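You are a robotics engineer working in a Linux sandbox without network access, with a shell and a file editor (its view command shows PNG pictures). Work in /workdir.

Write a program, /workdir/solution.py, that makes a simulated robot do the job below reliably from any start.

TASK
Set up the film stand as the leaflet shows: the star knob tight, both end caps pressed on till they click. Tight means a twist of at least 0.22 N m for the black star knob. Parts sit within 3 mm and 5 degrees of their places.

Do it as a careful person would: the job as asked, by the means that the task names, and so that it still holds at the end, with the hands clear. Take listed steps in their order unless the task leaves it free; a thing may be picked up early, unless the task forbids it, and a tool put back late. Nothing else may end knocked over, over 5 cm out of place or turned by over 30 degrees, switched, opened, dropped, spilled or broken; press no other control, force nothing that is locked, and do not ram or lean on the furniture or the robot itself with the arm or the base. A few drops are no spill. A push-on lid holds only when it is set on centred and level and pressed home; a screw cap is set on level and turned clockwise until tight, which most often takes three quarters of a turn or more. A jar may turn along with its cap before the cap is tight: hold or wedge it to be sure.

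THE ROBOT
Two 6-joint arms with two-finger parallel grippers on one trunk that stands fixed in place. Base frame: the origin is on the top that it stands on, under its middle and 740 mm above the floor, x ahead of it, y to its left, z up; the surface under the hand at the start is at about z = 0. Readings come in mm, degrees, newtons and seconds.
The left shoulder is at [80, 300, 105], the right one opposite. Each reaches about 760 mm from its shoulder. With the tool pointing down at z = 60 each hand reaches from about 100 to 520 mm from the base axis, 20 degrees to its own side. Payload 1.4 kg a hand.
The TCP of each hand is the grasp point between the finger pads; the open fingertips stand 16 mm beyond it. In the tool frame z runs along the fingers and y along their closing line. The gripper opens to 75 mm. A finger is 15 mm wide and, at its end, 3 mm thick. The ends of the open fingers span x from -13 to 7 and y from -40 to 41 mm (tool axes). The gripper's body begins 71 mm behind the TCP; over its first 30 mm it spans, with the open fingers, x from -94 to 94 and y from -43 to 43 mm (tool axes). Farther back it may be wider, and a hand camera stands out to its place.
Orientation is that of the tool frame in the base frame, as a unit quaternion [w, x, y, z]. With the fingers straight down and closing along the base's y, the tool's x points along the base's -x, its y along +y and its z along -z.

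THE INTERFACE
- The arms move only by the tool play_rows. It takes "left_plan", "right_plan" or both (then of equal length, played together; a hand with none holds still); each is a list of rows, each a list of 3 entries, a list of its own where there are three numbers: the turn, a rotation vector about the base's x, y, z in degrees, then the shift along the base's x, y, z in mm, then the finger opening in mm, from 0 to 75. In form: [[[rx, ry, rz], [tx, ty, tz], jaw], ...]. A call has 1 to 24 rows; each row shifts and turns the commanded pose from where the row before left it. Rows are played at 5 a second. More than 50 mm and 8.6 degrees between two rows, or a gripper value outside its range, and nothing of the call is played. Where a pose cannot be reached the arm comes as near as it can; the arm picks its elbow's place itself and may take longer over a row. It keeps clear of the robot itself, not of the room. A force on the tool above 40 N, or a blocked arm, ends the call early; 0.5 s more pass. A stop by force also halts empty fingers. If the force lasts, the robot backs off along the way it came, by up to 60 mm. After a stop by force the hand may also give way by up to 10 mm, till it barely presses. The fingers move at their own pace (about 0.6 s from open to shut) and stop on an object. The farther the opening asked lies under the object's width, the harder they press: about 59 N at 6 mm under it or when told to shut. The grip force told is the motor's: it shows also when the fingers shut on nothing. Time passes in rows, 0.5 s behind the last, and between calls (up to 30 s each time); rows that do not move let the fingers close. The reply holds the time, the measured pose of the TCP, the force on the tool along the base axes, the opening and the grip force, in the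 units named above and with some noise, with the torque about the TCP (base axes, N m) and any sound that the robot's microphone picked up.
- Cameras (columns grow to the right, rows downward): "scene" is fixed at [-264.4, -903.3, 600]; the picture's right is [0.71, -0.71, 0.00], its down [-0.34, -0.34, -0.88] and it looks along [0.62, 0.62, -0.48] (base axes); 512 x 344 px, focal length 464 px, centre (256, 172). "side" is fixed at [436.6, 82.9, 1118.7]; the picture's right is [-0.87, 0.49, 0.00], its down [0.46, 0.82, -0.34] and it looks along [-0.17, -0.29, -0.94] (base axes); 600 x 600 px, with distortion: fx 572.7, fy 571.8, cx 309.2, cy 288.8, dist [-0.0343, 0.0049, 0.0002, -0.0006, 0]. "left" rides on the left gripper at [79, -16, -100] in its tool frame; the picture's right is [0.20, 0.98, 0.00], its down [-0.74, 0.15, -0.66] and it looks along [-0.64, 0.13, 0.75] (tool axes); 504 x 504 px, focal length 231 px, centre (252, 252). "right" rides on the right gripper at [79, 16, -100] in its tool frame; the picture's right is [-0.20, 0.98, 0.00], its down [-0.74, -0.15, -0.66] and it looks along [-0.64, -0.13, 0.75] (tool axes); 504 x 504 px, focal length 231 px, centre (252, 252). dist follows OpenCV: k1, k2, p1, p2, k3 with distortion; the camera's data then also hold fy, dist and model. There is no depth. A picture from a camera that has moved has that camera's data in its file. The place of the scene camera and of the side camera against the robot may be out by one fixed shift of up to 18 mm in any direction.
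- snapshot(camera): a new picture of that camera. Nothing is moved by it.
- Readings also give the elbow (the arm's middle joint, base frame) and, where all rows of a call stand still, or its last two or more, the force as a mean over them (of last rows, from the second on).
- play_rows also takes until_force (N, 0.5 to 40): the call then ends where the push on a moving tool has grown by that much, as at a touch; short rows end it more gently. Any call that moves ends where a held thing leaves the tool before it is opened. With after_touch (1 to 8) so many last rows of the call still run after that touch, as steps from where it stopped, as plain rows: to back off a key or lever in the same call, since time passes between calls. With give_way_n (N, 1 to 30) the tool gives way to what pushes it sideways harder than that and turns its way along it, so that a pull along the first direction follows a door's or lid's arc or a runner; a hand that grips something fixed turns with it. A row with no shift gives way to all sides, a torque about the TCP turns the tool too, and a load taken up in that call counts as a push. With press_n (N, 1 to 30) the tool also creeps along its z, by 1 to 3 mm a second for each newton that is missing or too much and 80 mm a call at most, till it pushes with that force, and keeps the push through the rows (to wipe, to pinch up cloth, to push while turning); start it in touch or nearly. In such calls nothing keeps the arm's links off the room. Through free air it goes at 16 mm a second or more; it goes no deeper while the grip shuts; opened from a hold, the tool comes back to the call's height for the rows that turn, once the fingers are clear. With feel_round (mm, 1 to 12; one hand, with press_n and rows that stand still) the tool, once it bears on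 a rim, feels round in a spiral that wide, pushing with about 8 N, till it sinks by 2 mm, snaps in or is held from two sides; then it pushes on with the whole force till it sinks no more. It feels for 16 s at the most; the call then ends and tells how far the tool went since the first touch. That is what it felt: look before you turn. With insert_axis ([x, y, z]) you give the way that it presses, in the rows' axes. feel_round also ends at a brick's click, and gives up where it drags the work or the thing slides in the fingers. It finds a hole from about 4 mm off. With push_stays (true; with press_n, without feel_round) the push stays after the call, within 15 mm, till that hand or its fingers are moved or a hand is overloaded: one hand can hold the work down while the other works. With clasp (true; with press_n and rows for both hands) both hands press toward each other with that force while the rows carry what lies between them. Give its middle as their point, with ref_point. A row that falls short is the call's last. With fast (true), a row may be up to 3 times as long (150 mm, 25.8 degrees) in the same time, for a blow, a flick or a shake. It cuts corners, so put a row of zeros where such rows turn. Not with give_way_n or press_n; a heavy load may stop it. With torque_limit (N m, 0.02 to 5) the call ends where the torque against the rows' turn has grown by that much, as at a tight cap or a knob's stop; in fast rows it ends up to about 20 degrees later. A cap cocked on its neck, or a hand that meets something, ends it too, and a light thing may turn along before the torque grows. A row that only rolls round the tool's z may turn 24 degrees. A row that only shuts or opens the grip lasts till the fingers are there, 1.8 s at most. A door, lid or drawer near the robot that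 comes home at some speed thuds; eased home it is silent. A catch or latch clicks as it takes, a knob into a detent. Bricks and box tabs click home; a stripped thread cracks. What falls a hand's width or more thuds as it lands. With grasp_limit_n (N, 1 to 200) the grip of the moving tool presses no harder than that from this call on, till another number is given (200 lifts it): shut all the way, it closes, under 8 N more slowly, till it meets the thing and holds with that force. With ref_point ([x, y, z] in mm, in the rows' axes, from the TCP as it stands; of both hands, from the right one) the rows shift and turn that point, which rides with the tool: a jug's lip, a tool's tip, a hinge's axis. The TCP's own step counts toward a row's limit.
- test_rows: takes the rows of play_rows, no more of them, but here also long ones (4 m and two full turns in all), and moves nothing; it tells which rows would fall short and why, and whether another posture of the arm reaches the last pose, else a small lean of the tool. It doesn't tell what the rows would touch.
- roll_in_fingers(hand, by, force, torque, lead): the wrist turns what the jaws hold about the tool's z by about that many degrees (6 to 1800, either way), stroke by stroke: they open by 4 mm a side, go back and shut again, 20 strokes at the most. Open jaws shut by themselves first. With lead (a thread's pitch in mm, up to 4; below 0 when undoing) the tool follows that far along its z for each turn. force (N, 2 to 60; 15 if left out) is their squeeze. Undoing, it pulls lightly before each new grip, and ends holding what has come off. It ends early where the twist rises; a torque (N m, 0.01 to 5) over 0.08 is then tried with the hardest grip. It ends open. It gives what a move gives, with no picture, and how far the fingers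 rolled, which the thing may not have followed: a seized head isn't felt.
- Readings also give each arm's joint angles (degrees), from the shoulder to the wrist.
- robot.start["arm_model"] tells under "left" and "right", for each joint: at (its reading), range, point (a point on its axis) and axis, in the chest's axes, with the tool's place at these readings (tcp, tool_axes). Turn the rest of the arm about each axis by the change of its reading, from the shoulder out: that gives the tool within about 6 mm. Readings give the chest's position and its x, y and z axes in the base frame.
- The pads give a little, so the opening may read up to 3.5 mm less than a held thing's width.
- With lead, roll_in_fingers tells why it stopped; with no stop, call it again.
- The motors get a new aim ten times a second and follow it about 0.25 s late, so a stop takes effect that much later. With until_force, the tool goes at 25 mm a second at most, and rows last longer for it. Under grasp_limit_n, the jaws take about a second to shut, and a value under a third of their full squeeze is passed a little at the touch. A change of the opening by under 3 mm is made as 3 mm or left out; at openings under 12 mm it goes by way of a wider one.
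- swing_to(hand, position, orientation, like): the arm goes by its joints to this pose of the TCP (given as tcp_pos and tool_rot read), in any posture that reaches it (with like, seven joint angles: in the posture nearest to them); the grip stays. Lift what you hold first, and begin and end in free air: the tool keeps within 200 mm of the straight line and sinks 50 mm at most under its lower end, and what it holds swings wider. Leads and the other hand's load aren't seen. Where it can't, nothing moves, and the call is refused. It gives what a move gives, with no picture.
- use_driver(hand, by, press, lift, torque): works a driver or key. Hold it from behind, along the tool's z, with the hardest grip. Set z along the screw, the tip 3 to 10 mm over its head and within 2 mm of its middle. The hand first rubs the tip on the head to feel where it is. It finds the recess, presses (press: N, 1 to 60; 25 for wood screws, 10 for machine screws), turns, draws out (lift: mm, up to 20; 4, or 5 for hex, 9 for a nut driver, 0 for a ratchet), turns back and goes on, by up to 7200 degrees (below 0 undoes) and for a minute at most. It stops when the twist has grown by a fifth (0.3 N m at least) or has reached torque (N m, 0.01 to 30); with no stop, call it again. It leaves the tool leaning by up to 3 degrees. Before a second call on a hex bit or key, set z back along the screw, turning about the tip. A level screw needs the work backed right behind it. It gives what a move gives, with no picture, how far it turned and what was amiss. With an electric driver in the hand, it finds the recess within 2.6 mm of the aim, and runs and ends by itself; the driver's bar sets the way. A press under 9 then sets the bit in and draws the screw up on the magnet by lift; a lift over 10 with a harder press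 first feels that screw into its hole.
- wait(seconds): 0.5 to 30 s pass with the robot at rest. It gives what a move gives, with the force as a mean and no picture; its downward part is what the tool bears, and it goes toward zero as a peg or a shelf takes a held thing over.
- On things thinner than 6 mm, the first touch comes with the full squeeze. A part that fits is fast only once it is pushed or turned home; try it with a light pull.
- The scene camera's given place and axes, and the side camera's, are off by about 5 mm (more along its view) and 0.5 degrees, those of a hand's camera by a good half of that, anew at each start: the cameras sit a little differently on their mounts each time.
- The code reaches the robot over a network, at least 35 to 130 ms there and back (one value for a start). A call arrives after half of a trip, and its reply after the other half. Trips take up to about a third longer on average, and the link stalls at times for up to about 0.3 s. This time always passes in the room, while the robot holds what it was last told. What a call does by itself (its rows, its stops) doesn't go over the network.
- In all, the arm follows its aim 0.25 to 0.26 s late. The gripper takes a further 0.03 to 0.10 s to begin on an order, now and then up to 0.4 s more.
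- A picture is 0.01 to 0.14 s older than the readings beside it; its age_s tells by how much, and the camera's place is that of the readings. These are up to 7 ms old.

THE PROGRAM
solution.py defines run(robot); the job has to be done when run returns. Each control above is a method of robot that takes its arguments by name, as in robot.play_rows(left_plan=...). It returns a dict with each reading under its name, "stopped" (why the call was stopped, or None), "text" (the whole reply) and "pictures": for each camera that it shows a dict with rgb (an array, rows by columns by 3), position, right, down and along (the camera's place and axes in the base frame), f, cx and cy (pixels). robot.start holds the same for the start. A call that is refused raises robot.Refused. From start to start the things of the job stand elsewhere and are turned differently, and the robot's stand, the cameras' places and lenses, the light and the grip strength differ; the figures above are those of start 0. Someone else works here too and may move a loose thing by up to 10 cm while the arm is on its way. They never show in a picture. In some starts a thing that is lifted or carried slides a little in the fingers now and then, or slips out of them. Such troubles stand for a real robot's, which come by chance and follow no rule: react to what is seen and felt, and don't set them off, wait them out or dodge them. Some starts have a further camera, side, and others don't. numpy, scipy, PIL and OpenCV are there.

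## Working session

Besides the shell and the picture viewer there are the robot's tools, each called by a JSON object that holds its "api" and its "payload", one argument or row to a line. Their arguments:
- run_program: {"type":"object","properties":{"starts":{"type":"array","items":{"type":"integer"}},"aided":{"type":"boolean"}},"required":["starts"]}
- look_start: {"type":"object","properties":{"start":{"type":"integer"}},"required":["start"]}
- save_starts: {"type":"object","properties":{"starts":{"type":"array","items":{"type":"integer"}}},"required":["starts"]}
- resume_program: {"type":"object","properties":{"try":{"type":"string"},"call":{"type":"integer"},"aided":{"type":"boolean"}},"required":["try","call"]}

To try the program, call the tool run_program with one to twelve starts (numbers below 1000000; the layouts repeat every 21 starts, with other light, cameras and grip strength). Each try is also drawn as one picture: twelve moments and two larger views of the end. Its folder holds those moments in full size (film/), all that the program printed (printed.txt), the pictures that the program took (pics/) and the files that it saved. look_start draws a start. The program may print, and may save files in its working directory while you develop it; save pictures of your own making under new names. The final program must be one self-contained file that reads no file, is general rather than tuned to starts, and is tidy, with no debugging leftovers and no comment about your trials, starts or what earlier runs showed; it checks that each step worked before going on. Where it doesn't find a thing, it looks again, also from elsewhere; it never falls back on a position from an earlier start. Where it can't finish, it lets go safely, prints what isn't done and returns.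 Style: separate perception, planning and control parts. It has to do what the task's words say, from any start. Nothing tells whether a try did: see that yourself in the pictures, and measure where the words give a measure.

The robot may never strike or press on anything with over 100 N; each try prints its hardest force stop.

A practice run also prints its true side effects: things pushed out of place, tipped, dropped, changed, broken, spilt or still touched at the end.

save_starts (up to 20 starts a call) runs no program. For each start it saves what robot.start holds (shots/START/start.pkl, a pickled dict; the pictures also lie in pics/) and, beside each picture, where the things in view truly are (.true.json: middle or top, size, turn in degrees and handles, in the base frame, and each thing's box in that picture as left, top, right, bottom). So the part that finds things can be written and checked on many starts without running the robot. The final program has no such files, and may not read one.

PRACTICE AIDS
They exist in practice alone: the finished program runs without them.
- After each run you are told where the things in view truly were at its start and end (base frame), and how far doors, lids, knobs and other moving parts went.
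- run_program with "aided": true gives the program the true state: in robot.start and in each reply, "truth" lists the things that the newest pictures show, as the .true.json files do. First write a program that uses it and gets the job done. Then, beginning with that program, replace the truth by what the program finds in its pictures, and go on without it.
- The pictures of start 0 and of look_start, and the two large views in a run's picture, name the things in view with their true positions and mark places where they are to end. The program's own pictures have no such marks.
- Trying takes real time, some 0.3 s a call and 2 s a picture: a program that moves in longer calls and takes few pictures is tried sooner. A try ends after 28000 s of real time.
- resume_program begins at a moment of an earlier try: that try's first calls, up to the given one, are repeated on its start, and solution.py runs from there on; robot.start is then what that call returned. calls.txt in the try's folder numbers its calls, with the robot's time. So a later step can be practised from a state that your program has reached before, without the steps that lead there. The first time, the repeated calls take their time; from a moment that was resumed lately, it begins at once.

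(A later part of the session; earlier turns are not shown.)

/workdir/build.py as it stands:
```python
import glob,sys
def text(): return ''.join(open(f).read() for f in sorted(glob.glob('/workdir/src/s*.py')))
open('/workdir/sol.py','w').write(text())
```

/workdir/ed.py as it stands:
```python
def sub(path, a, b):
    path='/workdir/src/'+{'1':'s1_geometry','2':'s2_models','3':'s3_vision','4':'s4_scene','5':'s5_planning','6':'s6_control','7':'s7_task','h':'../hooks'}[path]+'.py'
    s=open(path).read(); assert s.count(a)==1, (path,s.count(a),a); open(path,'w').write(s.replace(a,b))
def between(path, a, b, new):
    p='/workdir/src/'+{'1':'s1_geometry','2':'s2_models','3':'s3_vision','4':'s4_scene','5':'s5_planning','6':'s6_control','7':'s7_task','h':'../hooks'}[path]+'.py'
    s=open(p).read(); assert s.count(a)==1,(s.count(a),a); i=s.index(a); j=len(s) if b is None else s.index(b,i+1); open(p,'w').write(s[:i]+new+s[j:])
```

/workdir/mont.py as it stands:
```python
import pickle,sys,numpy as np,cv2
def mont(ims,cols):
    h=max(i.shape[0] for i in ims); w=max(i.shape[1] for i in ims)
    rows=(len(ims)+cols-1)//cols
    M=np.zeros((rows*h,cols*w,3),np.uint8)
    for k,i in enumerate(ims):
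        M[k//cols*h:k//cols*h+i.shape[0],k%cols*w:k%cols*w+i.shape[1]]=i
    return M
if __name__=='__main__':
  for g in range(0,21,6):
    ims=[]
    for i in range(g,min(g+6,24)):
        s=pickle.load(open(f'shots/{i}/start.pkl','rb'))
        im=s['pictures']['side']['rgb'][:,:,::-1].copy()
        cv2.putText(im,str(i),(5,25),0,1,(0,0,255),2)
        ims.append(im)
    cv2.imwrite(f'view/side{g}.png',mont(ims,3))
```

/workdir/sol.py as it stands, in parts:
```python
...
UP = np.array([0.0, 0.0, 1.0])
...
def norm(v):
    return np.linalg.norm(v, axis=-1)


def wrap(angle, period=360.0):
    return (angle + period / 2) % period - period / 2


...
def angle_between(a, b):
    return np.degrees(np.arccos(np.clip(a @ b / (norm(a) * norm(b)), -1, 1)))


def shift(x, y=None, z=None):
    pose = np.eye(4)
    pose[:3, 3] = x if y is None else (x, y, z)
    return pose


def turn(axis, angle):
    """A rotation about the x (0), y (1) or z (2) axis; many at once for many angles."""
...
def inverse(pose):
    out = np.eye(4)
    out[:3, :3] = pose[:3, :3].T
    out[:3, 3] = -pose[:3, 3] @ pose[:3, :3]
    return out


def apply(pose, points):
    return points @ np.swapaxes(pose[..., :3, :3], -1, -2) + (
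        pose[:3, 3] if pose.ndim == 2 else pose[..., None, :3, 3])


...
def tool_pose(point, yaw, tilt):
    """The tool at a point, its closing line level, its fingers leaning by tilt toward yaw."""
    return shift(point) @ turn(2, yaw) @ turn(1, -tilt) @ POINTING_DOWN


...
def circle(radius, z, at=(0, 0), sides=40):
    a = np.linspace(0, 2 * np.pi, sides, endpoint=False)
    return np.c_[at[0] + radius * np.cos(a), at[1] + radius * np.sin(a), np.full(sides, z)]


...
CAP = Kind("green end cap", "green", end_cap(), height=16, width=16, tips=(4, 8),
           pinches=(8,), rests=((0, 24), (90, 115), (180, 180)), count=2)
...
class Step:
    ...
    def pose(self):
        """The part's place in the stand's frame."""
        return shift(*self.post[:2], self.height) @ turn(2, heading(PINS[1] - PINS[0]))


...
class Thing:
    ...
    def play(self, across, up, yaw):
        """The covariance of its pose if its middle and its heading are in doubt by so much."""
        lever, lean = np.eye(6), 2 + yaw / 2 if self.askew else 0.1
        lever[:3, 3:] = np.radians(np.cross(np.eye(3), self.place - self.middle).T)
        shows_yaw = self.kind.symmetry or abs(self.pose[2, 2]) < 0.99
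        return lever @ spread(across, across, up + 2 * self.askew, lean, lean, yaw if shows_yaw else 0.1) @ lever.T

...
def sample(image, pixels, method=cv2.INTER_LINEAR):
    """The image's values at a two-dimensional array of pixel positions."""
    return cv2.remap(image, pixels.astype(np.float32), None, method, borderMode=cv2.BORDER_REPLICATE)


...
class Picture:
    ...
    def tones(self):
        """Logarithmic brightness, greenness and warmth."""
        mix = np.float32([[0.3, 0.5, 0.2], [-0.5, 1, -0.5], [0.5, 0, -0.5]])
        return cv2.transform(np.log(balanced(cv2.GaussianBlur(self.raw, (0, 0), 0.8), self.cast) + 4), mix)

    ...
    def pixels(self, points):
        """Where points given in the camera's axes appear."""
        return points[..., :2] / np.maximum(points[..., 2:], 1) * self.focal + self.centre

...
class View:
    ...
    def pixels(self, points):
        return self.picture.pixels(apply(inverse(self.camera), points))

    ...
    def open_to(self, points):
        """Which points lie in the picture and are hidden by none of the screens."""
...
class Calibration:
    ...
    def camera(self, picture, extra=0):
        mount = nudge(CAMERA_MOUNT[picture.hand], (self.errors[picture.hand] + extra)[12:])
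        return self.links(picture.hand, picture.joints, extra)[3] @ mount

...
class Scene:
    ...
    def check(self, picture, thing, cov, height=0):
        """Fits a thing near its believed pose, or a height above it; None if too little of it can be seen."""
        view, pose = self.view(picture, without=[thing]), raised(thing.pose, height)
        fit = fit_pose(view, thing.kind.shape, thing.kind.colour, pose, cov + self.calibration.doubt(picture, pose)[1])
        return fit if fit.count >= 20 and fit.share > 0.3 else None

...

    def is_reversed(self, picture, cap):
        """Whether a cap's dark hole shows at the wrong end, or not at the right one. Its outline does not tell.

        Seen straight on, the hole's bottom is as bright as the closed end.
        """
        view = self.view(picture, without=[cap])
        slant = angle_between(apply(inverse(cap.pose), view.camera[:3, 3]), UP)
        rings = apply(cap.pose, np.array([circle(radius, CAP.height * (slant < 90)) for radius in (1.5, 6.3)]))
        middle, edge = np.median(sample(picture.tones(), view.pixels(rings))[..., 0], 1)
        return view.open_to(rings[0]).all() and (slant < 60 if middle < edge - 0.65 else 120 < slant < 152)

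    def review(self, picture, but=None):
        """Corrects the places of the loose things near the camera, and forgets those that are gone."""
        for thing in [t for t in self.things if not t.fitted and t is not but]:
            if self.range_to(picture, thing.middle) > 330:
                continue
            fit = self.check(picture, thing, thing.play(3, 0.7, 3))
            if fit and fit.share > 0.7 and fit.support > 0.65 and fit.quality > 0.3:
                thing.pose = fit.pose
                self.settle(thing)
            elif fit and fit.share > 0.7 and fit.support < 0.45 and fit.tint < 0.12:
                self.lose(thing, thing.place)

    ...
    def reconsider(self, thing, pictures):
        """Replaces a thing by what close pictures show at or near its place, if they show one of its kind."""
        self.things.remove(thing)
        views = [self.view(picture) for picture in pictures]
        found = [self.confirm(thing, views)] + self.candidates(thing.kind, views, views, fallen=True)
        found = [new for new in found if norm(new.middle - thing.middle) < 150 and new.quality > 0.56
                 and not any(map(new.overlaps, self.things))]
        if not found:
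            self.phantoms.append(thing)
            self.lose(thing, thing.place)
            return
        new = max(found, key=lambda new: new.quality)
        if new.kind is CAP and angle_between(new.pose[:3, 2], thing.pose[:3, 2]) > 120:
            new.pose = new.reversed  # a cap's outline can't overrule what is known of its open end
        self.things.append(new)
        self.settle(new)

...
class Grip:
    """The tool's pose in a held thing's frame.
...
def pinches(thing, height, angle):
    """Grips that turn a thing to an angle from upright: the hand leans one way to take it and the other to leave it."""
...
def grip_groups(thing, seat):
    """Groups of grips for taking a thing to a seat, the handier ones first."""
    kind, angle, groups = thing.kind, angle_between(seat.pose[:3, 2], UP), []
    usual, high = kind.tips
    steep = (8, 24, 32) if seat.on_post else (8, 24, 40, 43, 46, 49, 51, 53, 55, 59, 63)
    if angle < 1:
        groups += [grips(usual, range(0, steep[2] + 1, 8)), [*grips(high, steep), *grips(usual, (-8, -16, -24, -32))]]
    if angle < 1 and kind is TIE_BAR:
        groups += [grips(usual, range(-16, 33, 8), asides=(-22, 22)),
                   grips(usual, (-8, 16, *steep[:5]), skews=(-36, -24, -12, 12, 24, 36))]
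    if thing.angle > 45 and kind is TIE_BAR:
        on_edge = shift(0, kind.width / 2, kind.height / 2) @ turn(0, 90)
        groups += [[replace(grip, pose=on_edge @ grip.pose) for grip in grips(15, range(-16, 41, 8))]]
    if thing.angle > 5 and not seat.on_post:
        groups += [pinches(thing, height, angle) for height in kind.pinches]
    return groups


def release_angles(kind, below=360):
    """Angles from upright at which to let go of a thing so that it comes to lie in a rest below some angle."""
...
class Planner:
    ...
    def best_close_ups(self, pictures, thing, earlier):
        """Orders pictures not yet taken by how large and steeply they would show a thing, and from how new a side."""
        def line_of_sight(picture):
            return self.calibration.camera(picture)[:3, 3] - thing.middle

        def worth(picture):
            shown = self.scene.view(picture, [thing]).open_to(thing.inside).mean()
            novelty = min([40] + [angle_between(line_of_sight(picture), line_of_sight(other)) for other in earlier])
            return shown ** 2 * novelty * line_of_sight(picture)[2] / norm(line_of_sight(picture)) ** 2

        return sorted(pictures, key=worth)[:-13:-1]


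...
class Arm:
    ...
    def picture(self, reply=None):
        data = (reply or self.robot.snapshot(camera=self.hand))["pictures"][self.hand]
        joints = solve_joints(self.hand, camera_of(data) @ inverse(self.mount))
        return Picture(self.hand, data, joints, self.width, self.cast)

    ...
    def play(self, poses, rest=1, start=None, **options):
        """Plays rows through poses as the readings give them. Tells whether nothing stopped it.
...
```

```bash
cd /workdir; cat src/s7_task.py
```

```text
# ======================================================================================
# The task
# ======================================================================================

@contextmanager
def reported_setback():
    """A setback ends the block, but not the job."""
    try:
        yield
    except Setback as setback:
        print(f"Setback: {setback}.")


class Job:
    HOVER, MOST_SLIDE, ATTEMPTS = 11, 9, 10
    STROKE, THREAD_LEAD, THREAD_START, TIGHT = 120, 1.5, 8, 0.45

    def __init__(self, robot):
        self.robot, self.scene = robot, Scene()
        self.calibration, self.planner = self.scene.calibration, Planner(self.scene)
        self.arms = {hand: Arm(robot, hand, self.calibration) for hand in HANDS}

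    # ---------------------------------------------------------------- moving

    def route(self, arm, posture):
        """A free way for an arm to a posture, by way of its rest if need be."""
        for stops in ([arm.joints, posture], [arm.joints, self.planner.rests[arm.hand], posture]):
            legs = [self.planner.route(arm.hand, a, b, arm.jaw, arm.load) for a, b in zip(stops, stops[1:])]
            if all(legs):
                return sum(legs, [])
        raise Setback(f"the {arm.hand} arm has no free way")

    def travel(self, arm, posture):
        arm.follow(self.route(arm, posture))

    def go(self, arm, posture):
        """Takes an arm through free air to a posture, once the other one is at rest."""
        for other in self.arms.values():
            if other is not arm and np.abs(other.joints - self.planner.rests[other.hand]).max() > 4:
                self.rest(other)
        self.travel(arm, posture)

    def rest(self, arm):
        self.travel(arm, self.planner.rests[arm.hand])

    def go_above(self, arm, option):
        self.go(arm, self.planner.above(arm.hand, option))

    # ---------------------------------------------------------------- looking round

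    def draw_in(self, arm, picture):
        """Takes a hand from its start up to its perch, clear of the stand's posts and the leaflet."""
        red, green, blue = cv2.split(balanced(picture.raw[:200], picture.cast))
        if ((blue > 1.55 * red) & (blue > 1.15 * green)).mean() > 0.1:
            arm.glide(raised(arm.tool, np.clip(153 - arm.tool[2, 3], 0, 35)))
        else:
            arm.glide(shift(-50, 28 * HANDS[arm.hand], 0) @ arm.tool)
        arm.follow([perch(arm.joints[0], arm.joints[5])])
        arm.jaw = 10.0
        arm.follow([perch(0, HANDS[arm.hand] * 90)])

    def sweep(self, arm, stops):
        """Pictures from the perch; each stop is a yaw and a roll of the hand toward the other arm."""
        pictures, inward = [], -HANDS[arm.hand]
        for yaw, roll in stops:
            posture = perch(inward * yaw, inward * roll)
            if self.scene.wall is None or self.planner.gaps(arm.hand, posture[None], arm.jaw) > 20:
                with reported_setback():
                    arm.follow([posture] if self.scene.wall is None else self.route(arm, posture))
                    pictures.append(arm.picture())
        return pictures

    def survey(self):
        """Looks over the table between the arms first, and outward once it is known where the wall is."""
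        scene, pictures = self.scene, []
        first = {hand: arm.picture(self.robot.start) for hand, arm in self.arms.items()}
        for hand, arm in self.arms.items():
            self.draw_in(arm, first[hand])
        for hand, arm in self.arms.items():
            own = self.sweep(arm, ((0, -90), (25, -90), (50, -90), (75, -90), (60, 90), (35, 90), (10, 90)))
            scene.tones[hand] = table_tone(own)
            scene.calibrate_on_fingers(first[hand])
            pictures += own
        if not scene.find_stand(pictures):
            for arm in self.arms.values():
                pictures += self.sweep(arm, ((45, 0), (20, 45), (20, -45), (0, -110), (0, 110), (0, 0)))
            if not scene.find_stand(pictures):
                raise Stuck("the stand was not found")
        scene.find_leaflet(pictures)
        scene.map_table(pictures)
        self.planner.choose_rests()
        for arm in self.arms.values():
            pictures += self.sweep(arm, ((-15, 90), (-40, 90), (-65, 90), (-25, -90)))
            self.rest(arm)
        scene.map_table(pictures)
        scene.find_parts(pictures, fallen=False)
        with reported_setback():
            self.search(pictures)

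    def look(self, postures_of, order, earlier):
        """Takes a picture from the first new posture that an arm can get to, in the order given. May give None."""
        used = [(it.hand, it.joints) for it in (*self.arms.values(), *earlier)]
        blanks = [arm.blank_picture(joints) for hand, arm in self.arms.items() for joints in postures_of(hand)
                  if all(np.abs(joints - other).max() > 4 for whose, other in used if whose == hand)]
        for blank in order(blanks):
            arm = self.arms[blank.hand]
            if self.planner.route(arm.hand, arm.joints, blank.joints, arm.jaw):
                self.go(arm, blank.joints)
                return arm.picture()
        return None

    def look_at(self, points, weights, without=(), earlier=()):
        """Takes the picture that shows most of the weighted points."""
        order = partial(self.planner.best_views, points=points, weights=weights, without=without)
        picture = self.look(self.planner.lookouts, order, earlier)
        if not picture:
            raise Setback("there is no place to look from")
        return picture

    def inspect(self, thing):
        """Looks at a thing from close by and from two sides, and finds it anew: this tells how it lies."""
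        pictures = []
        for _ in range(2):
            order = partial(self.planner.best_close_ups, thing=thing, earlier=pictures)
            pictures += filter(None, [self.look(partial(self.planner.close_ups, thing=thing), order, pictures)])
        if pictures or thing.quality < 0.68:
            self.scene.reconsider(thing, pictures)

    def search(self, pictures=(), most=12):
        """Looks for missing parts: first where they were lost, then where the table was seen least."""
        scene, pictures = self.scene, list(pictures)
        points = scene.cells[::6, ::6].reshape(-1, 3) + 15 * UP
        points = points[scene.near_table(points)]
        reach = np.min([norm(points - arm_base(hand)) for hand in HANDS], 0)
        weights = np.clip((720 - reach) / 100, 0, 1)
        weights *= 0.03 + sum(np.exp(-(norm((points - trace)[:, :2]) / 150) ** 2) for trace in scene.traces)
        for fresh in [pictures[:]] * bool(pictures) + [None] * most:
            if set(scene.missing()) <= {HOLDER}:
                break
            if not fresh:
                fresh = [self.look_at(points, weights, earlier=pictures)]
                scene.review(fresh[0])
                pictures += fresh
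            for picture in fresh:
                weights *= 1 - 0.9 * scene.sight(picture, points)
            for thing in scene.find_parts(fresh, pictures):
                self.inspect(thing)
        scene.traces.clear()

    def find(self, kind):
        """The parts of a kind that are still to be fitted."""
        def known():
            return [thing for thing in self.scene.loose() if thing.kind is kind]

        if self.scene.traces or not known():
            self.search(most=16)
        if not known():
            raise Stuck(f"the {kind.name} was not found")
        return known()

    # ---------------------------------------------------------------- taking and leaving

    def take(self, way):
        """Looks at a thing from above and again from close by, grips it and lifts it."""
        arm, thing, kind, pick = self.arms[way.hand], way.thing, way.thing.kind, way.pick
        thing.pose = turned(pick.pose, thing.middle, -way.grip.skew) @ inverse(way.grip.pose)
        hold = inverse(thing.pose) @ pick.pose
        self.planner.failed_picks.append(pick.pose)
        arm.jaw = kind.opening
        self.go_above(arm, pick)
        self.calibration.track(thing, thing.play(6, 1, 4))
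        self.scene.review(self.watch(arm, thing), but=thing)
        tool = thing.pose @ hold
        if self.scene.traces or np.isinf(self.planner.tighter.tighter.rate(
                arm.hand, tool[None], np.outer((0, 0.5, 1), pick.away), kind.opening, [thing])).any():
            raise Setback(f"the {kind.name} can't be taken as planned")
        arm.glide(shift(0.36 * pick.away) @ tool)
        self.watch(arm, thing)
        if arm.home_in(thing.pose @ hold, stride=5, until_force=12) < 5:
            arm.grip(0.0)
        width = np.ptp(apply(inverse(way.grip.pose), kind.shape.corners)[:, 1])
        if not 0.55 * width < arm.width < width + 8:
            arm.grip(kind.opening)
            arm.leave(pick.away)
            self.scene.lose(thing, thing.place)
            raise Setback(f"the fingers did not get the {kind.name}")
        pose = inverse(arm.tool) @ turned(thing.pose, thing.middle, way.grip.skew)
        arm.load = Load(thing, shift(0, -apply(pose, UP * hold[2, 3])[1], 0) @ pose, arm.width)
        arm.clicked = False
        self.scene.things.remove(thing)
        self.planner.failed_picks.clear()
        arm.leave(pick.away)
        self.mind_load(arm)

    def watch(self, arm, thing):
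        """Takes a picture and corrects a thing's pose by it. Gives the picture."""
        picture = arm.picture()
        if not self.scene.observe(picture, thing):
            self.scene.lose(thing, thing.place)
            raise Setback(f"the {thing.kind.name} is not where it was")
        if thing.kind is CAP and self.scene.is_reversed(picture, thing):
            thing.pose = thing.reversed
            raise Setback(f"the {thing.kind.name} lies the other way round")
        return picture

    def find_load(self, arm, picture):
        """Updates how the held thing sits in the fingers. Gives how far it has slid or turned; None if unseen."""
        fit, before = self.scene.see_load(picture, arm.load.thing.kind, arm.load.pose), arm.load.pose
        if not fit:
            return None
        arm.load.pose = inverse(self.calibration.tool(arm.hand, picture.joints)) @ fit.pose
        return max(norm(arm.load.pose[:3, 3] - before[:3, 3]), angle_between(arm.load.pose[:3, 2], before[:3, 2]))

    def mind_load(self, arm):
        """Makes sure that the held thing has not slid in the fingers."""
        before = arm.load.pose
        if (self.find_load(arm, arm.picture()) or 0) > self.MOST_SLIDE:
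            raise Setback(f"the {arm.load.thing.kind.name} has slid in the fingers")
        arm.load.pose = before

    def carry(self, arm, option):
        """Brings the held thing above its place, with a look at it before the last stretch."""
        *route, goal = self.route(arm, self.planner.above(arm.hand, option))
        last = ([arm.joints] + route)[-1]
        length = norm(np.diff(forward(arm.hand, [last, goal])[:, :3, 3], axis=0))[0]
        route += [goal + (last - goal) * 80 / length] if length > 110 else []
        if route:
            arm.follow(route)
            self.mind_load(arm)
        arm.follow([goal])

    def tool_for(self, arm, goal):
        """The tool's pose that brings the held thing to a goal, turned no more than it has to be."""
        spin = heading((inverse(goal) @ arm.tool @ arm.load.pose)[:, 0])
        if arm.load.thing.kind is TIE_BAR:
            spin -= wrap(spin, 180)
        return goal @ turn(2, spin) @ inverse(arm.load.pose)

    def let_go(self, arm, pose, lift):
        thing, arm.load = arm.load.thing, None
        arm.grip(thing.kind.opening)
        thing.pose = pose
        self.scene.things.append(thing)
        arm.leave(UP * lift)

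    def set_down(self, arm, option, in_doubt=False):
        """Puts the held thing on the table, and looks at it closely unless it is sure to stand upright."""
        thing = arm.load.thing
        self.go_above(arm, option)
        self.find_load(arm, arm.picture())
        thing.pose = arm.tool @ arm.load.pose
        goal = raised(option.pose, max(arm.tool[2, 3] - thing.bottom - option.pose[2, 3] - 1, -3))
        arm.glide(raised(goal, 10), rest=0)
        arm.glide(goal, stride=4, until_force=8)
        self.let_go(arm, arm.tool @ arm.load.pose, self.planner.PICK_LIFT)
        in_doubt |= thing.angle > 8
        self.scene.settle(thing)
        thing.stay = True
        if in_doubt:
            self.inspect(thing)

    def drag(self, thing):
        """Pulls a thing that can't be gripped where it is toward the open."""
        way, planned = self.planner.drag(thing), thing.middle
        if not way:
            self.scene.phantoms.append(thing)
            self.scene.lose(thing, thing.place)
            raise Setback(f"there is no way to bring the {thing.kind.name} to its place")
        arm = self.arms[way.hand]
        self.go_above(arm, way.touch)
        self.calibration.track(thing, thing.play(6, 1, 4))
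        self.watch(arm, thing)
        arm.grip(0.0)
        for height in (14, 5):
            arm.glide(shift(thing.middle - planned + height * UP) @ way.touch.pose)
        arm.press(5)
        start = arm.tool
        arm.glide(shift(way.move) @ start, stride=4, press_n=5, insert_axis=[0, 0, -1])
        for _ in range(2):
            arm.leave(UP * 25)
        thing.pose = shift(*(arm.tool - start)[:2, 3], 0) @ thing.pose
        self.calibration.track(thing, thing.play(10, 1, 15))
        self.watch(arm, thing)

    # ---------------------------------------------------------------- fitting

    def aim(self, arm, step):
        """Looks at the held thing and the stand together. Gives the tool's pose that seats the thing."""
        picture = arm.picture()
        slide = self.find_load(arm, picture)
        if slide is None or slide > self.MOST_SLIDE:
            raise Setback(f"the {step.kind.name} does not sit well in the fingers")
        stand = self.scene.observe(picture, self.scene.stand, held=[(step.kind, arm.load.pose)])
        self.find_load(arm, picture)
        return self.tool_for(arm, (stand or self.scene.stand).pose @ step.pose)

    def sunk(self, arm, step, seated):
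        """How far the held thing's foot is below the top of its post."""
        return step.depth + seated[2, 3] - arm.tool[2, 3]

    def find_post(self, arm, step):
        """Lowers the held thing onto its post. Gives the tool's pose that seats it.

        A touch on the post's top tells how far off the camera judged the thing's distance to be.
        If making up for that does not help, the hand feels round for the hole.
        """
        arm.glide(raised(self.aim(arm, step), step.depth + 7))
        seated = self.aim(arm, step)
        for attempt in range(3):
            for height in (4.5, 2.5):
                arm.glide(raised(seated, step.depth + height), rest=0)
            arm.glide(raised(seated, step.depth - 8), stride=2, until_force=8)
            if attempt == 2 and self.sunk(arm, step, seated) < 4.5:
                arm.press(5, feel_round=5)
                seated = shift(*(arm.tool - seated)[:2, 3], 0) @ seated
            sunk = self.sunk(arm, step, seated)
            if self.start_thread(arm) if step.kind is KNOB else sunk > 4.5:
                return seated
            ray = apply(arm.tool, arm.load.pose[:3, 3] - CAMERA_MOUNT[arm.hand][:3, 3]) - arm.tool[:3, 3]
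            if attempt == 0:
                seated = shift(ray / ray[2] * -np.clip(sunk, -2.5, 2.5)) @ seated
            arm.glide(raised(seated, step.depth + 7), stride=5)
            if attempt == 1:
                seated = self.aim(arm, step)
        raise Setback(f"the {step.kind.name} does not go on its post")

    def start_thread(self, arm):
        """Turns the knob under a light push, then tries it with a light pull. Tells whether it holds."""
        start, axis = arm.tool, (arm.tool @ arm.load.pose)[:3, 3]
        arc = turned(start, axis, np.linspace(0, self.STROKE, 17))
        arm.trace(arc[1:], press_n=5, insert_axis=[0, 0, -1], torque_limit=0.4)
        low = arm.tool
        arm.glide(raised(low, 9), stride=3, until_force=8)
        if arm.tool[2, 3] - low[2, 3] < 4:
            return True
        arm.trace([raised(pose, 6) for pose in arc[::-1]])
        return False

    def tighten(self, arm, step, seated):
        """Screws the knob down stroke by stroke, until the twist has grown well beyond that of free turning."""
        axis, free_twists = (self.scene.stand.pose @ step.pose)[:3, 3], [0.0]
        load, arm.load = arm.load, None
        for stroke in range(30):
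            start = raised(seated, max(0.0, self.THREAD_START - stroke * self.THREAD_LEAD * self.STROKE / 360))
            arc = turned(start, axis, np.linspace(0, self.STROKE, 17))
            arm.grip(64)
            arm.trace(arc[::-1])
            arm.grip(0.0)
            if abs(arm.width - load.width) > 8:
                break
            if arm.trace(arc[1:], torque_limit=0.2):
                free_twists.append(arm.twist)
                continue
            angle = wrap(heading(start[:, 0]) - heading(arm.tool[:, 0]))
            arc = [arm.as_read(pose) for pose in turned(start, axis, np.arange(angle, self.STROKE + 4, 4))]
            for before, after in zip(arc, arc[1:]):
                arm.play([after], rest=3, start=before)
                if arm.twist > self.TIGHT + np.median(free_twists):
                    arm.load = load
                    return
        arm.grip(64)
        raise Stuck("the knob does not get tight")

    def press_home(self, arm, seated):
        """Presses a cap on, harder each time, until it clicks."""
        arm.glide(seated, stride=4, until_force=8)
        for force in (12, 17, 22):
            if not arm.clicked:
                arm.press(force)
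        if not arm.clicked:
            raise Setback("the cap does not click")

    def is_down(self, step, thing, picture=None):
        """Tells by sight, from elsewhere too if need be, whether a part has gone down to its seat.

        If it has not, it is noted as lying on top of its post, or as lost.
        """
        weights, fits = np.ones(len(thing.inside)), []
        for _ in range(3):
            picture = picture or self.look_at(thing.inside, weights, [thing])
            fits += self.scene.see_on_post(picture, thing, step.depth)
            if any(abs(fit.pose[2, 3] - thing.place[2]) < 3 for fit in fits):
                return True
            weights *= 1 - 0.9 * self.scene.sight(picture, thing.inside, [thing])
            picture = None
        high = [fit for fit in fits if fit.pose[2, 3] > step.post[2] - 30]
        if high:
            thing.pose = max(high, key=lambda fit: fit.support).pose
            self.scene.settle(thing)
        else:
            self.scene.lose(thing, thing.place)
        return False

    def fit(self, step):
        """Does one step of the leaflet, by way of the table if no single grip will do."""
        seat = Seat(self.scene.stand.pose @ step.pose, step.depth + self.HOVER, step.slide,
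                    twist=self.STROKE * (step.kind is KNOB), on_post=True)
        for _ in range(8):
            things = self.find(step.kind)
            way = (self.planner.precaution() or self.planner.next_transfer(things, seat)
                   or self.planner.tighter.next_transfer(things, seat))
            if not way:
                self.drag(things[0])
                continue
            arm = self.arms[way.hand]
            self.take(way)
            if way.seat is not seat:
                self.set_down(arm, way.place)
                continue
            self.carry(arm, way.place)
            seated = self.find_post(arm, step)
            if step.kind is KNOB:
                self.tighten(arm, step, way.place.pose)
            elif step.kind is CAP:
                self.press_home(arm, seated)
            else:
                drop = seat.rise - way.place.away[2]
                arm.glide(raised(seated, min(drop, step.depth - self.sunk(arm, step, seated))), stride=5, until_force=8)
            self.let_go(arm, self.scene.stand.pose @ step.pose, self.sunk(arm, step, seated) + self.HOVER)
            way.thing.fitted = self.is_down(step, way.thing, arm.picture())
            if not way.thing.fitted:
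                raise Setback(f"the {step.kind.name} is not seen in its place")
            return
        raise Setback(f"the {step.kind.name} gets no nearer to its place")

    # ---------------------------------------------------------------- setbacks and the end

    def recover(self):
        """Gets the hands empty and up from the table."""
        for arm in self.arms.values():
            if arm.load and arm.width < 5:
                self.scene.lose(arm.load.thing, arm.tool[:3, 3])
                arm.load = None
            if not arm.load and not arm.jaw:
                arm.grip(min(75.0, arm.width + 15))
            if arm.tool[2, 3] < 170:
                arm.leave(UP * 40, until_force=15)
            if arm.load:
                self.unload(arm)

    def unload(self, arm):
        """Puts the held thing on a free place, or else lowers it onto whatever is under it."""
        self.find_load(arm, arm.picture())
        option, thing = self.planner.set_aside(arm.hand, arm.joints, arm.load), arm.load.thing
        if option:
            self.set_down(arm, option, in_doubt=True)
        else:
            arm.leave(UP * (20 - arm.tool[2, 3]), stride=5, until_force=8)
            self.let_go(arm, arm.tool @ arm.load.pose, self.planner.PICK_LIFT)
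            self.scene.lose(thing, thing.place)

    def fell_into_place(self, step):
        """Looks on the post for a part that was lost over it. The knob and the caps need more than to fall there."""
        thing = Thing(step.kind, self.scene.stand.pose @ step.pose)
        nearest = min((norm((trace - thing.place)[:2]) for trace in self.scene.traces), default=0)
        if step.kind in self.scene.missing() and nearest < 50:
            self.scene.things.append(thing)
            thing.fitted = self.is_down(step, thing) and step.kind not in (KNOB, CAP)
        return thing.fitted

    def insist(self, step):
        for attempt in range(self.ATTEMPTS):
            with reported_setback():
                if attempt:
                    self.recover()
                if not (attempt and self.fell_into_place(step)):
                    self.fit(step)
                return
        raise Stuck(f"the {step.kind.name} could not be fitted")

    def withdraw(self):
        """Leaves nothing in the hands and takes them clear."""
        for _ in range(4):
            with reported_setback():
                self.recover()
                for arm in self.arms.values():
                    self.rest(arm)
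                return


def run(robot):
    job, steps = Job(robot), list(STEPS)
    try:
        job.survey()
        while steps:
            job.insist(steps[0])
            steps.pop(0)
    except (Stuck, Setback, robot.Refused) as trouble:
        print(f"Can't finish: {trouble}. Not fitted: {', '.join(step.kind.name for step in steps)}.")
    if job.scene.wall is not None:
        job.withdraw()
```

```bash
cd /workdir; cat t79.py; cat off.py; cat hooks.py; cat x1.py; cat x5.py; ls runs | tail -30
```

```text
from off import *
import pickle
_F=open('/dev/null','w')
D=[]
for s in (709,65,69,602,705,706,710,703):
    run=f'064_start{s}'; import re
    n=int(re.search(r"\[(\d+) \d+s\] STATE cap",open(f'runs/{run}/log.txt').read())[1])
    J,_=state(run,n); S=J.scene; S.things=[t for t in S.things if t.kind is not CAP]
    for d in pics(run):
        if d['tag']!='cap': continue
        p=Picture(d['hand'],dict(rgb=cv2.imdecode(d['jpg'],1),f=d['f'],cx=d['c'][0]+.5,cy=d['c'][1]+.5),d['joints'],d['jaw'])
        true=Thing(CAP,d['pose']); view=S.view(p)
        slant=angle_between(apply(inverse(true.pose),view.camera[:3,3])-8*UP,UP)
        row=dict(s=s,n=d['n'],slant=slant,range=norm(view.camera[:3,3]-true.middle),angle=true.angle,fits=[])
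        for pose in (true.pose,true.reversed):
            t=Thing(CAP,pose); f=S.check(p,t,t.play(3,1,8))
            if not f: row['fits'].append(None); continue
            t.pose=f.pose; sl=angle_between(apply(inverse(t.pose),view.camera[:3,3]),UP)
            g=np.stack(np.meshgrid(np.arange(-9,9.1,.5),np.arange(-9,9.1,.5),[16.*(sl<90)]),-1)[:,:,0]
            row['fits'].append(dict(support=f.support,rev=S.is_reversed(p,t),face=sample(p.tones(),view.pixels(apply(t.pose,g)))[...,0],sl=sl))
        c=view.pixels(true.middle[None])[0].round().astype(int); row['crop']=cv2.getRectSubPix(p.raw,(44,44),tuple(map(float,c)))
        D.append(row)
pickle.dump(D,open('caps.pkl','wb')); print(len(D))
D.sort(key=lambda r:r['slant']); ims=[]
for r in D[::2]:
    im=cv2.resize((255*(r['crop'][...,::-1]/255.)**.7).astype(np.uint8),(110,110),interpolation=cv2.INTER_CUBIC)
    a,b=[('-' if not f else 'R' if f['rev'] else '.') for f in r['fits']]
    cv2.putText(im,f"{r['slant']:.0f} {a}{b}",(2,12),0,.45,(0,0,255),1); ims.append(im)
cv2.imwrite('view/a.png',mont(ims,16))
for lo in range(0,180,10):
    R=[r for r in D if lo<=r['slant']<lo+10 and all(r['fits'])]
    if R: print(lo,len(R),'false flips',sum(r['fits'][0]['rev'] for r in R),'true flips',sum(r['fits'][1]['rev'] for r in R),'support diff',np.percentile([r['fits'][0]['support']-r['fits'][1]['support'] for r in R],[0,10,50,90]).round(2))
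# offline helpers with hooks: load states and pictures
import build, sys, glob, pickle, io
src=open('/workdir/sol.py').read()+open('/workdir/hooks.py').read()
exec(compile(src,'sol+hooks','exec'),globals())
_F=sys.stdout
from mont import mont
class Fake: start=None; Refused=Exception
def state(run,n): return load_state(Fake(),f'/workdir/runs/{run}*/state{n}.pkl')
def pics(run):
    f=glob.glob(f'/workdir/runs/{run}*/pics.pkl')[0]; P=pickle.load(open(f,'rb'))
    for d in P:
        if 'file' in d: d['jpg']=np.fromfile(f[:-8]+d['file'],np.uint8)
    return P
def pic(run,n):
    d=next(d for d in pics(run) if d['n']==n)
    return Picture(d['hand'],dict(rgb=cv2.imdecode(d['jpg'],1),f=d['f'],cx=d['c'][0]+.5,cy=d['c'][1]+.5),d['joints'],d['jaw'])
def draw(view,items,pad=14,size=600,whole=False):
    os_=[Outline(view,s,p,most=300) for s,p in items]; px=np.vstack([o.pixels for o in os_])
    if len(px)==0 or whole: lo,hi=np.zeros(2,int),np.array([503,503])
    else: lo=np.maximum(px.min(0)-pad,0).astype(int); hi=np.minimum(px.max(0)+pad,503).astype(int)
    k=size/max(hi-lo)
    c=cv2.resize((255*(view.picture.rgb[lo[1]:hi[1],lo[0]:hi[0],::-1]/255.)**.75).astype(np.uint8),None,fx=k,fy=k,interpolation=cv2.INTER_CUBIC)
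    for o in os_:
        for p,ou in zip(o.pixels,o.outer): cv2.circle(c,tuple((((p-lo+.5)*k-.5)*16).astype(int).tolist()),14,(255,0,255) if ou else (255,255,0),-1,cv2.LINE_AA,4)
    return c
KN=_KN
import json
def raw_pics(run,J,lo=1,hi=10**6,jaw=10):
    out=[]
    for f in sorted(glob.glob(f'/workdir/runs/{run}*/pics/*_[lr]*.json')):
        n=int(f.split('/')[-1][:3]); hand=f.split('_')[-1][:-5]
        if not lo<=n<=hi: continue
        d=json.load(open(f)); d['rgb']=cv2.imread(f[:-4]+'png')[...,::-1]; a=J.arms[hand]
        p=Picture(hand,d,solve_joints(hand,camera_of(d)@inverse(a.mount)),jaw,a.cast); p.n=n; out.append(p)
    return out


# ---- development hooks
import pickle as _pk, time as _t, traceback as _tb
np.set_printoptions(suppress=True, precision=2, linewidth=200)
_F = None; _PICS = []; _R = {}
def L(*a):
    print(f"[{_R.get('n',0)} {_R.get('t',0):.0f}s]", *a, file=_F, flush=True)
class _Robot:
    def __init__(s, r): s.r, s.start, s.Refused = r, r.start, r.Refused; _R['n'] = 0
    def __getattr__(s, n):
        def f(**k):
            r = getattr(s.r, n)(**k); _R['n'] += 1; _R['t'] = r.get('time_s', _R.get('t', 0))
            if 'truth' in r: _R['truth'] = r['truth']
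            if n == 'play_rows':
                h = 'left' if 'left_plan' in k else 'right'; rows = k[h + '_plan']
                odd = [l[:150] for l in r['text'].split('\n') if not l.startswith(('time_s', 'left_', 'right_', 'chest', 'truth')) and 'joints allow' not in l]
                o = {a: b for a, b in k.items() if 'plan' not in a and a != 'insert_axis'}
                if odd or o or _R.get('v'): L('ODD' if odd else '  ', h[0], len(rows), np.sum([x[1] for x in rows], 0).round(1), o, r[h + '_tcp_pos'], 'F', r[h + '_ft_force'], 'M', r[h + '_moment'], 'w', r[h + '_gripper_width'], odd)
            return r
        return f
def _wrap(cls, name, after):
    old = getattr(cls, name)
    def f(self, *a, **k):
        r = old(self, *a, **k); after(self, r, *a, **k); return r
    setattr(cls, name, f)
Picture.rgb = property(lambda p: balanced(p.raw, p.cast))
def _keep(tag, picture, view, thing_kind, pose, fit=None):
    if not _R.get('live'): return
    if not hasattr(picture, 'file'): _R['k'] = _R.get('k', 0) + 1; picture.file = f"b{_R['k']}.png"; cv2.imwrite(picture.file, picture.rgb.clip(0, 255).round().astype(np.uint8))
    _PICS.append(dict(n=_R.get('n', 0), tag=tag, hand=picture.hand, file=picture.file, f=picture.focal, c=picture.centre, joints=picture.joints, jaw=picture.jaw, camera=view, kind=thing_kind.name, pose=pose))
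def _obs(S, r, p, t, *a, **k):
    _keep('obs', p, S.calibration.camera(p), t.kind, r.pose if r else t.pose, r)
    if S.wall: L('obs', t.kind.name, r and f's{r.support:.2f} sh{r.share:.2f} {r.pose[:3, 3].round(1)}', t.place.round(1))
_wrap(Scene, 'observe', _obs)
def _sl(S, r, p, kind, pose):
    T = S.calibration.tool(p.hand, p.joints); _keep('load', p, S.calibration.camera(p), kind, r.pose if r else T @ pose)
    if r: L('load', kind.name, f's{r.support:.2f} sh{r.share:.2f}', 'shift', difference(inverse(T) @ r.pose, pose).round(1), 'at', apply(inverse(S.stand.pose), r.pose[:3, 3]))
    else: L('load NOT SEEN')
_wrap(Scene, 'see_load', _sl)
def _ck(S, r, p, t, cov, h=0):
    if cov[2, 2] > 4:
        _keep('check', p, S.calibration.camera(p), t.kind, r.pose if r else t.pose); L('seat', h, t.kind.name, r and f's{r.support:.2f} sh{r.share:.2f} n{r.count} {(r.pose[:3, 3] - t.place).round(1)}')
    elif r and r.share > .7 and (r.support < .5 or norm(r.pose[:3, 3] - t.place) > 4):
        _keep('review', p, S.calibration.camera(p), t.kind, r.pose); L('review', t.kind.name, f's{r.support:.2f} tint{r.tint:.2f} {(r.pose[:3, 3] - t.place).round(1)}')
_wrap(Scene, 'check', _ck)
_wrap(Scene, 'lose', lambda S, r, t, w: L('LOSE', t.kind.name, w))
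def _fp(S, r, fresh, *a, **k):
    L('parts', len(S.things), [k.name for k in S.missing()], *(f'| {t.kind.name} {t.middle.round()} a{t.angle:.0f}{"!" * bool(t.askew)} q{t.quality:.2f} {_tr(t)}' for t in r if len(r) < 5))
    for t in r[:2]:
        for p in fresh[-2:]: _keep('found', p, S.calibration.camera(p), t.kind, t.pose)
_wrap(Scene, 'reconsider', lambda S, r, t, P: (L('parts', len(S.things), [k.name for k in S.missing()], *(f'| {x.kind.name} {x.middle.round()} a{x.angle:.0f}{"!" * bool(x.askew)} q{x.quality:.2f} {_tr(x)}' for x in S.things[-1:] if x.kind is t.kind and t not in S.phantoms), '| again'), [_keep('found', p, S.calibration.camera(p), t.kind, (t if t in S.phantoms else S.things[-1]).pose) for p in P]))
def _tr(t):
    x = true_of(t.kind, t.middle); return f"TRUE {x['centre']} a{x['tilt']}" if x else ''
_wrap(Scene, 'find_parts', _fp)
def _la(J, r, *a):
    if r: _keep('look', r, J.calibration.camera(r), STAND, J.scene.stand.pose); L('look', r.hand, r.joints.round())
_wrap(Job, 'look', _la)
_oi = Job.inspect
def _insp(J, t): save_state(J, 'inspect', kind=t.kind.name, index=J.scene.things.index(t)); _oi(J, t); save_state(J, 'inspected', truth=true_of(t.kind, t.middle), kind=t.kind.name)
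Job.inspect = _insp
_wrap(Planner, 'next_transfer', lambda P, r, t, s=None: L('PLAN', r and f'{r.thing.kind.name} {r.thing.place} {r.hand} tilt {angle_between(r.place.pose[:3, 2], -UP):.0f} cost {r.cost:.1f} lift {r.place.away[2]:.0f}/{r.seat.rise:.0f} back {norm(r.pick.away[:2]):.0f} skew {r.grip.skew} from {r.thing.angle:.0f}deg/tool {angle_between(r.pick.pose[:3, 2], -UP):.0f}' + ('' if r.seat is s else f' PARK {r.seat.pose[:3, 3]} at {angle_between(r.seat.pose[:3, 2], UP):.0f}deg')))
_wrap(Planner, 'drag', lambda P, r, t: L('PLAN drag', t.kind.name, t.middle.round(), r and (r.hand, r.move.round(), round(angle_between(r.touch.pose[:3, 2], -UP)))))
_wrap(Arm, 'grip', lambda A, r, jaw, **k: jaw == 0 and L('grip', A.width))
_wrap(Job, 'sunk', lambda J, r, a, s, seated: L('sunk', round(r, 1), difference(a.tool, seated)[:2]))
_si = Setback.__init__
Setback.__init__ = lambda s, *a: (_si(s, *a), L('SETBACK', *a))[0]
_KN = {k.name: k for k in LOOSE_KINDS + (STAND, LEAFLET)}
def save_state(J, tag, **extra):
    S = J.scene; C = S.calibration
    T = [S.stand, S.leaflet] + S.things + [a.load.thing for a in J.arms.values() if a.load]
    T += [t for t in C.things if t not in T]
    d = dict(T=[(t.kind.name, t.pose, t.quality, t.fitted, t.stay, t.askew) for t in T], n=len(S.things), tracked=[T.index(t) for t in C.things], cov=C.cov, errors=C.errors, traces=S.traces,
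             casts={h: a.cast for h, a in J.arms.items()}, tones=S.tones, wall=S.wall, bare=np.packbits(S.bare), arms={h: (a.mount, a.jaw, a.load and (T.index(a.load.thing), a.load.pose, a.load.width), a.reading, a.width, {k: a.lens[k] for k in ('f', 'cx', 'cy')}) for h, a in J.arms.items()}, extra=extra)
    _pk.dump(d, open(f"state{_R['n']}.pkl", 'wb')); L('STATE', tag)
def load_state(robot, path, n=None):
    import glob; d = _pk.load(open(glob.glob(path)[0], 'rb')); init = Arm.__init__
    def fake(a, robot, hand, cal):
        a.robot, a.hand, a.calibration, a.clicked = robot, hand, cal, False; a.mount, a.jaw, a.load, a.reading, a.width, a.lens = d['arms'][hand]
        a.cast = d.get('casts', {}).get(hand, 1.0); a.lens['rgb'] = np.zeros((504, 504, 3), np.uint8); a.joints = solve_joints(hand, a.reading)
        if robot.start and 'left_tcp_pos' in robot.start: a.read(robot.start)
    Arm.__init__ = fake; J = Job(robot); Arm.__init__ = init; S = J.scene; C = S.calibration
    T = [Thing(_KN[n], *x) for n, *x in d['T']]; S.stand, S.leaflet, S.things = T[0], T[1], T[2:2 + d['n']]
    C.things, C.cov, C.errors = [T[i] for i in d['tracked']], d['cov'], d['errors']; S.tones, S.wall, S.traces = d['tones'], d['wall'], d['traces']
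    if len(C.errors['left']) == 15:
        C.errors = {h: np.insert(e, [9] * 3, 0) for h, e in C.errors.items()}; at = [9] * 3 + [24] * 3; C.cov = np.insert(np.insert(C.cov, at, 0, 0), at, 0, 1)
    S.cells = np.stack(np.meshgrid(np.arange(-150, 950, 5.0), np.arange(-900, 900, 5.0), [0.0], indexing="ij"), -1)[:, :, 0]
    S.bare = np.unpackbits(d['bare'])[:S.cells[..., 0].size].reshape(S.cells.shape[:2]).astype(bool)
    for a in J.arms.values():
        if a.load: a.load = Load(T[a.load[0]], a.load[1], a.width)
    J.planner.choose_rests()
    _R['n'] = n or int(path.split('state')[-1][:-4])
    return J, d['extra']
def go_on(robot, path):
    J, _ = load_state(robot, path); k = sum(t.fitted for t in J.scene.things)
    for step in STEPS[k:]: J.insist(step)
    J.withdraw()
_wrap(Job, 'survey', lambda J, r: save_state(J, 'survey'))
_wrap(Job, 'fit', lambda J, r, s: save_state(J, 'fitted ' + s.kind.name))
_wrap(Job, 'take', lambda J, r, w: save_state(J, 'taken ' + w.thing.kind.name))
_wrap(Job, 'recover', lambda J, r: save_state(J, 'recovered'))
_run = run
def run(robot):
    global _F
    _F = open('log.txt', 'w'); t = _t.time(); _PICS.clear(); _R['live'] = 1
    try: _run(_Robot(robot))
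    except Exception: L(_tb.format_exc()); print(_tb.format_exc()[-150:])
    _pk.dump(_PICS, open('pics.pkl', 'wb')); import resource; L('real', round(_t.time() - t), 'cpu', round(_t.process_time()), 'MB', resource.getrusage(0).ru_maxrss // 1024); _F.close()
# ---- deliberate drops for testing the recovery
_rng = np.random.default_rng(1)
def inject(choose):
    """choose(kind) -> fraction of the carry at which to open the fingers, or None"""
    send, above = Arm.send, Job.carry
    def go_above(J, arm, option):
        _R['drop'] = choose(arm.load.thing.kind)
        _R['goal'] = (shift(option.away) @ option.pose)[:3, 3]
        try: above(J, arm, option)
        finally: _R['drop'] = None
    def f(arm, rows, **o):
        if _R.get('drop') and arm.load:
            at = arm.tool[:3, 3] + np.cumsum([r[1] for r in rows], 0); near = np.flatnonzero(norm((at - _R['goal'])[:, :2]) < _R['drop'])
            if len(near):
                k = min(max(near[0] - 1, 0), 17); _R['drop'] = None; L('DROP', arm.load.thing.kind.name, at[k].round())
                rows = rows[:k] + [[a, b, min(75, arm.width + 22)] for a, b, _ in (rows[k:] + [[[0, 0, 0], [0, 0, 0], 0]] * 3)[:3]] + [[[0, 0, 0], [0, 0, 0], 0]] * 4
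        send(arm, rows, **o)
    Arm.send, Job.carry = f, go_above
def true_of(kind, where):
    T = [t for t in _R.get('truth') or [] if t['name'] == kind.name]
    return min(T, key=lambda t: norm(np.subtract(t['centre'], where)[:2]), default=None)
_seen = {}
def _choose(kind):
    n = _seen[kind] = _seen.get(kind, 0) + 1
    if n in ((1, 3) if kind.count == 2 else (1,)) and _rng.random() < (0.9 if kind is CAP else 0.35):
        return float(_rng.choice([70, 110, 160, 900]))
_run0 = run
def run(robot):
    global _rng
    _seen.clear(); _rng = np.random.default_rng(int(abs(robot.start['left_tcp_pos'][0] * 1000 + robot.start['right_tcp_pos'][2] * 10)))
    if not _R.get('injected'): inject(_choose); _R['injected'] = 1
    _run0(robot)

def _shoot(J, t, label, rng, count=18):
    for hand, arm in J.arms.items():
        Q = J.planner.close_ups(hand, t)
        if not len(Q): continue
        Q = Q[rng.permutation(len(Q))[:count // 2]]
        for q in Q[np.argsort(Q[:, 5])]:
            if J.scene.view(arm.blank_picture(q), [t]).open_to(t.inside).mean() < 0.9: continue
            with reported_setback():
                J.go(arm, q); p = arm.picture()
                _keep('cap', p, J.calibration.camera(p), CAP, t.reversed if label else t.pose)
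def run(robot):
    Scene.is_reversed = lambda *a: False
    J = Job(robot); J.survey(); rng = np.random.default_rng(0)
    t = min(J.find(CAP), key=lambda t: abs(norm(t.place - arm_base(nearest_hand(t.place))) - 370))
    _shoot(J, t, False, rng, 12)
    t.pose = t.reversed
    for k in range(2):
        way = J.planner.righting(t) or J.planner.relaying(t)
        J.take(way); J.set_down(J.arms[way.hand], way.place)
        t = J.scene.things[-1]; print(t.kind.name, t.middle.round(), round(t.angle), true_of(CAP, t.middle)['tilt'])
        save_state(J, 'cap'); _shoot(J, t, True, rng, 26 if k == 0 else 14)
    J.withdraw()
061_start606
061_start607
061_start608
061_start609
061_start610
061_start611
062_start600
062_start602
062_start606
062_start608
063_start700
063_start701
063_start702
063_start703
063_start704
063_start705
063_start706
063_start707
063_start708
063_start709
063_start710
063_start711
064_start602
064_start65
064_start69
064_start703
064_start705
064_start706
064_start709
064_start710
```

```bash
cd /workdir; cat > e80.py <<'EOF'
from ed import *
between('4','    def is_reversed(self, picture, cap):','    def review(', '''    def is_reversed(self, picture, cap):
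        """Whether a cap's dark hole shows at the wrong end, or not at the right one. Its outline does not tell.

        Seen straight on, the hole's bottom is as bright as the closed end.
        """
        view, fit = self.view(picture, without=[cap]), self.check(picture, cap, cap.play(2, 1, 6))
        if not fit or fit.support < 0.5:
            return False
        slant = angle_between(apply(inverse(fit.pose), view.camera[:3, 3]), UP)
        rings = apply(fit.pose, np.array([circle(radius, CAP.height * (slant < 90)) for radius in (1.5, 6.3)]))
        middle, edge = np.median(sample(picture.tones(), view.pixels(rings))[..., 0], 1)
        return view.open_to(rings[0]).all() and (slant < 60 if middle < edge - 0.65 else 120 < slant < 152)

''')
sub('4','''        if new.kind is CAP and angle_between(new.pose[:3, 2], thing.pose[:3, 2]) > 120:
            new.pose = new.reversed  # a cap's outline can't overrule what is known of its open end
''','''        if new.kind is CAP:
            kept = angle_between(new.pose[:3, 2], thing.pose[:3, 2]) < 120
            new.pose = new.pose if kept else new.reversed  # its outline can't overrule what is known of its open end
            new.pose = new.reversed if any(self.is_reversed(picture, new) for picture in pictures) else new.pose
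''')
sub('5','''        """Orders pictures not yet taken by how large and steeply they would show a thing, and from how new a side."""
''','''        """Orders pictures not yet taken by how large and steeply they would show a thing, and from how new a side.

        A slanting look at one of its ends tells which way round a cap lies.
        """
''')
sub('5','''            shown = self.scene.view(picture, [thing]).open_to(thing.inside).mean()
            novelty = min([40] + [angle_between(line_of_sight(picture), line_of_sight(other)) for other in earlier])
            return shown ** 2 * novelty * line_of_sight(picture)[2] / norm(line_of_sight(picture)) ** 2
''','''            shown, line = self.scene.view(picture, [thing]).open_to(thing.inside).mean(), line_of_sight(picture)
            novelty = min([40] + [angle_between(line, line_of_sight(other)) for other in earlier])
            telling = thing.kind is CAP and 31 < abs(wrap(angle_between(line, thing.pose[:3, 2]), 180)) < 54
            return shown ** 2 * novelty * (1 + 2 * telling) * line[2] / norm(line) ** 2
''')
sub('5','''        groups += [pinches(thing, height, angle) for height in kind.pinches]
''','''        groups += [pinches(thing, height, angle) for height in kind.pinches]
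    if abs(thing.angle - 90) < 20 and abs(angle - 90) < 1 and kind.height < kind.opening - 12:
        by_the_ends = tool_pose(np.zeros(3), 0, 0) @ shift(-1, 0, -12.5)
        groups += [[Grip(shift(UP * kind.height / 2) @ turn(0, way) @ by_the_ends, 1) for way in (90, -90)]]
''')
sub('7','HOVER, MOST_SLIDE, ATTEMPTS = 11, 9, 10','HOVER, MOST_SLIDE, ATTEMPTS = 11, 9, 20')
EOF
python e80.py; python build.py; cat runs/063_start709/printed.txt; cat runs/063_start705/printed.txt; grep -c . runs/063_start709/calls.txt; ls runs/063_start709 runs/063_start705; cat t78.py; cat t77.py
```

```text
Setback: the black film roll has slid in the fingers.
Setback: the steel pressure ring is not where it was.
Setback: the green end cap slipped out of the fingers.
Setback: the green end cap is not where it was.
Setback: the green end cap lies the other way round.
Setback: the green end cap can't be taken as planned.
Setback: the green end cap is not where it was.
Setback: the green end cap lies the other way round.
Setback: the green end cap is not where it was.
Setback: the green end cap lies the other way round.
Setback: the green end cap is not where it was.
Setback: the green end cap lies the other way round.
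Can't finish: the green end cap could not be fitted. Not fitted: green end cap.
Setback: the steel pressure ring is not where it was.
Setback: the black star knob slipped out of the fingers.
Can't finish: the black star knob was not found. Not fitted: black star knob, white guide roller, white guide roller, tie bar, green end cap, green end cap.
542
runs/063_start705:
calls.txt
film
film.png
pics
printed.txt
solution.py

runs/063_start709:
calls.txt
film
film.png
pics
printed.txt
solution.py
import sys,glob,cv2,numpy as np
from mont import mont
run=sys.argv[1]; lo,hi=int(sys.argv[2]),int(sys.argv[3]); ims=[]
for f in sorted(glob.glob(f'runs/{run}/pics/*.png')):
    n=int(f.split('/')[-1][:3])
    if lo<=n<=hi:
        im=cv2.imread(f)[:340,60:444]; im=(255*(im/255.)**.7).astype(np.uint8)
        cv2.putText(im,f.split('/')[-1][:5],(5,20),0,.7,(0,0,255),2); ims.append(im)
cv2.imwrite('view/a.png',mont(ims,5))
# Monte Carlo with the whole planner: next part moved by up to 100 mm
from off import *
import re,time,io
_F=open('/dev/null','w'); out=sys.stdout
runs=sys.argv[2:]; N=int(sys.argv[1])
for run in runs:
    log=open(glob.glob(f'runs/{run}*/log.txt')[0]).read()
    ns=[int(m[1]) for m in re.finditer(r"\[(\d+) \d+s\] STATE (survey|fitted)",log)]
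    rng=np.random.default_rng(int(run[-3:])+5)
    for n in ns[:-1]:
        J,_=state(run,n); S=J.scene; k=sum(t.fitted for t in S.things); step=STEPS[k]
        ts=[t for t in S.loose() if t.kind is step.kind]
        if not ts or k in (6,9): continue
        seat = Seat(S.stand.pose @ step.pose, step.depth + J.HOVER, step.slide, twist=J.STROKE * (step.kind is KNOB), on_post=True)
        t=ts[0]; p0=t.pose.copy(); ok=0; tot=0
        for i in range(N*(3 if step.kind is FILM_ROLL else 1)):
            for _ in range(50):
                t.pose=shift(direction(rng.uniform(0,360))*rng.uniform(50,100))@turned(p0,Thing(t.kind,p0).middle,rng.uniform(-30,30))
                t.pose[2,3]-=t.bottom-max(0,t.kind.shape.corners[:,2].min()) if t.bottom>5 else 0
                if S.clearance(t)>6 and S.wall_distance(t.middle)>50 and t.middle[0]>20: break
            else: continue
            tot+=1; t0=time.time()
            if J.planner.next_transfer(ts,seat) or J.planner.tighter.next_transfer(ts,seat): ok+=1; continue
            d=J.planner.drag(t)
            print('HARD',run,n,t.kind.name.split()[-2:],t.middle.round(),'yaw',round(heading(t.pose[:,0])),'leaf',apply(inverse(S.leaflet.pose),t.middle)[:2].round(),'clear',round(S.clearance(t)),'reach',round(min(norm((t.middle-arm_base(h))[:2]) for h in HANDS)),'drag' if d else 'NONE',round(time.time()-t0),flush=True)
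        print('N',run,step.kind.name,ok,tot,flush=True)
```

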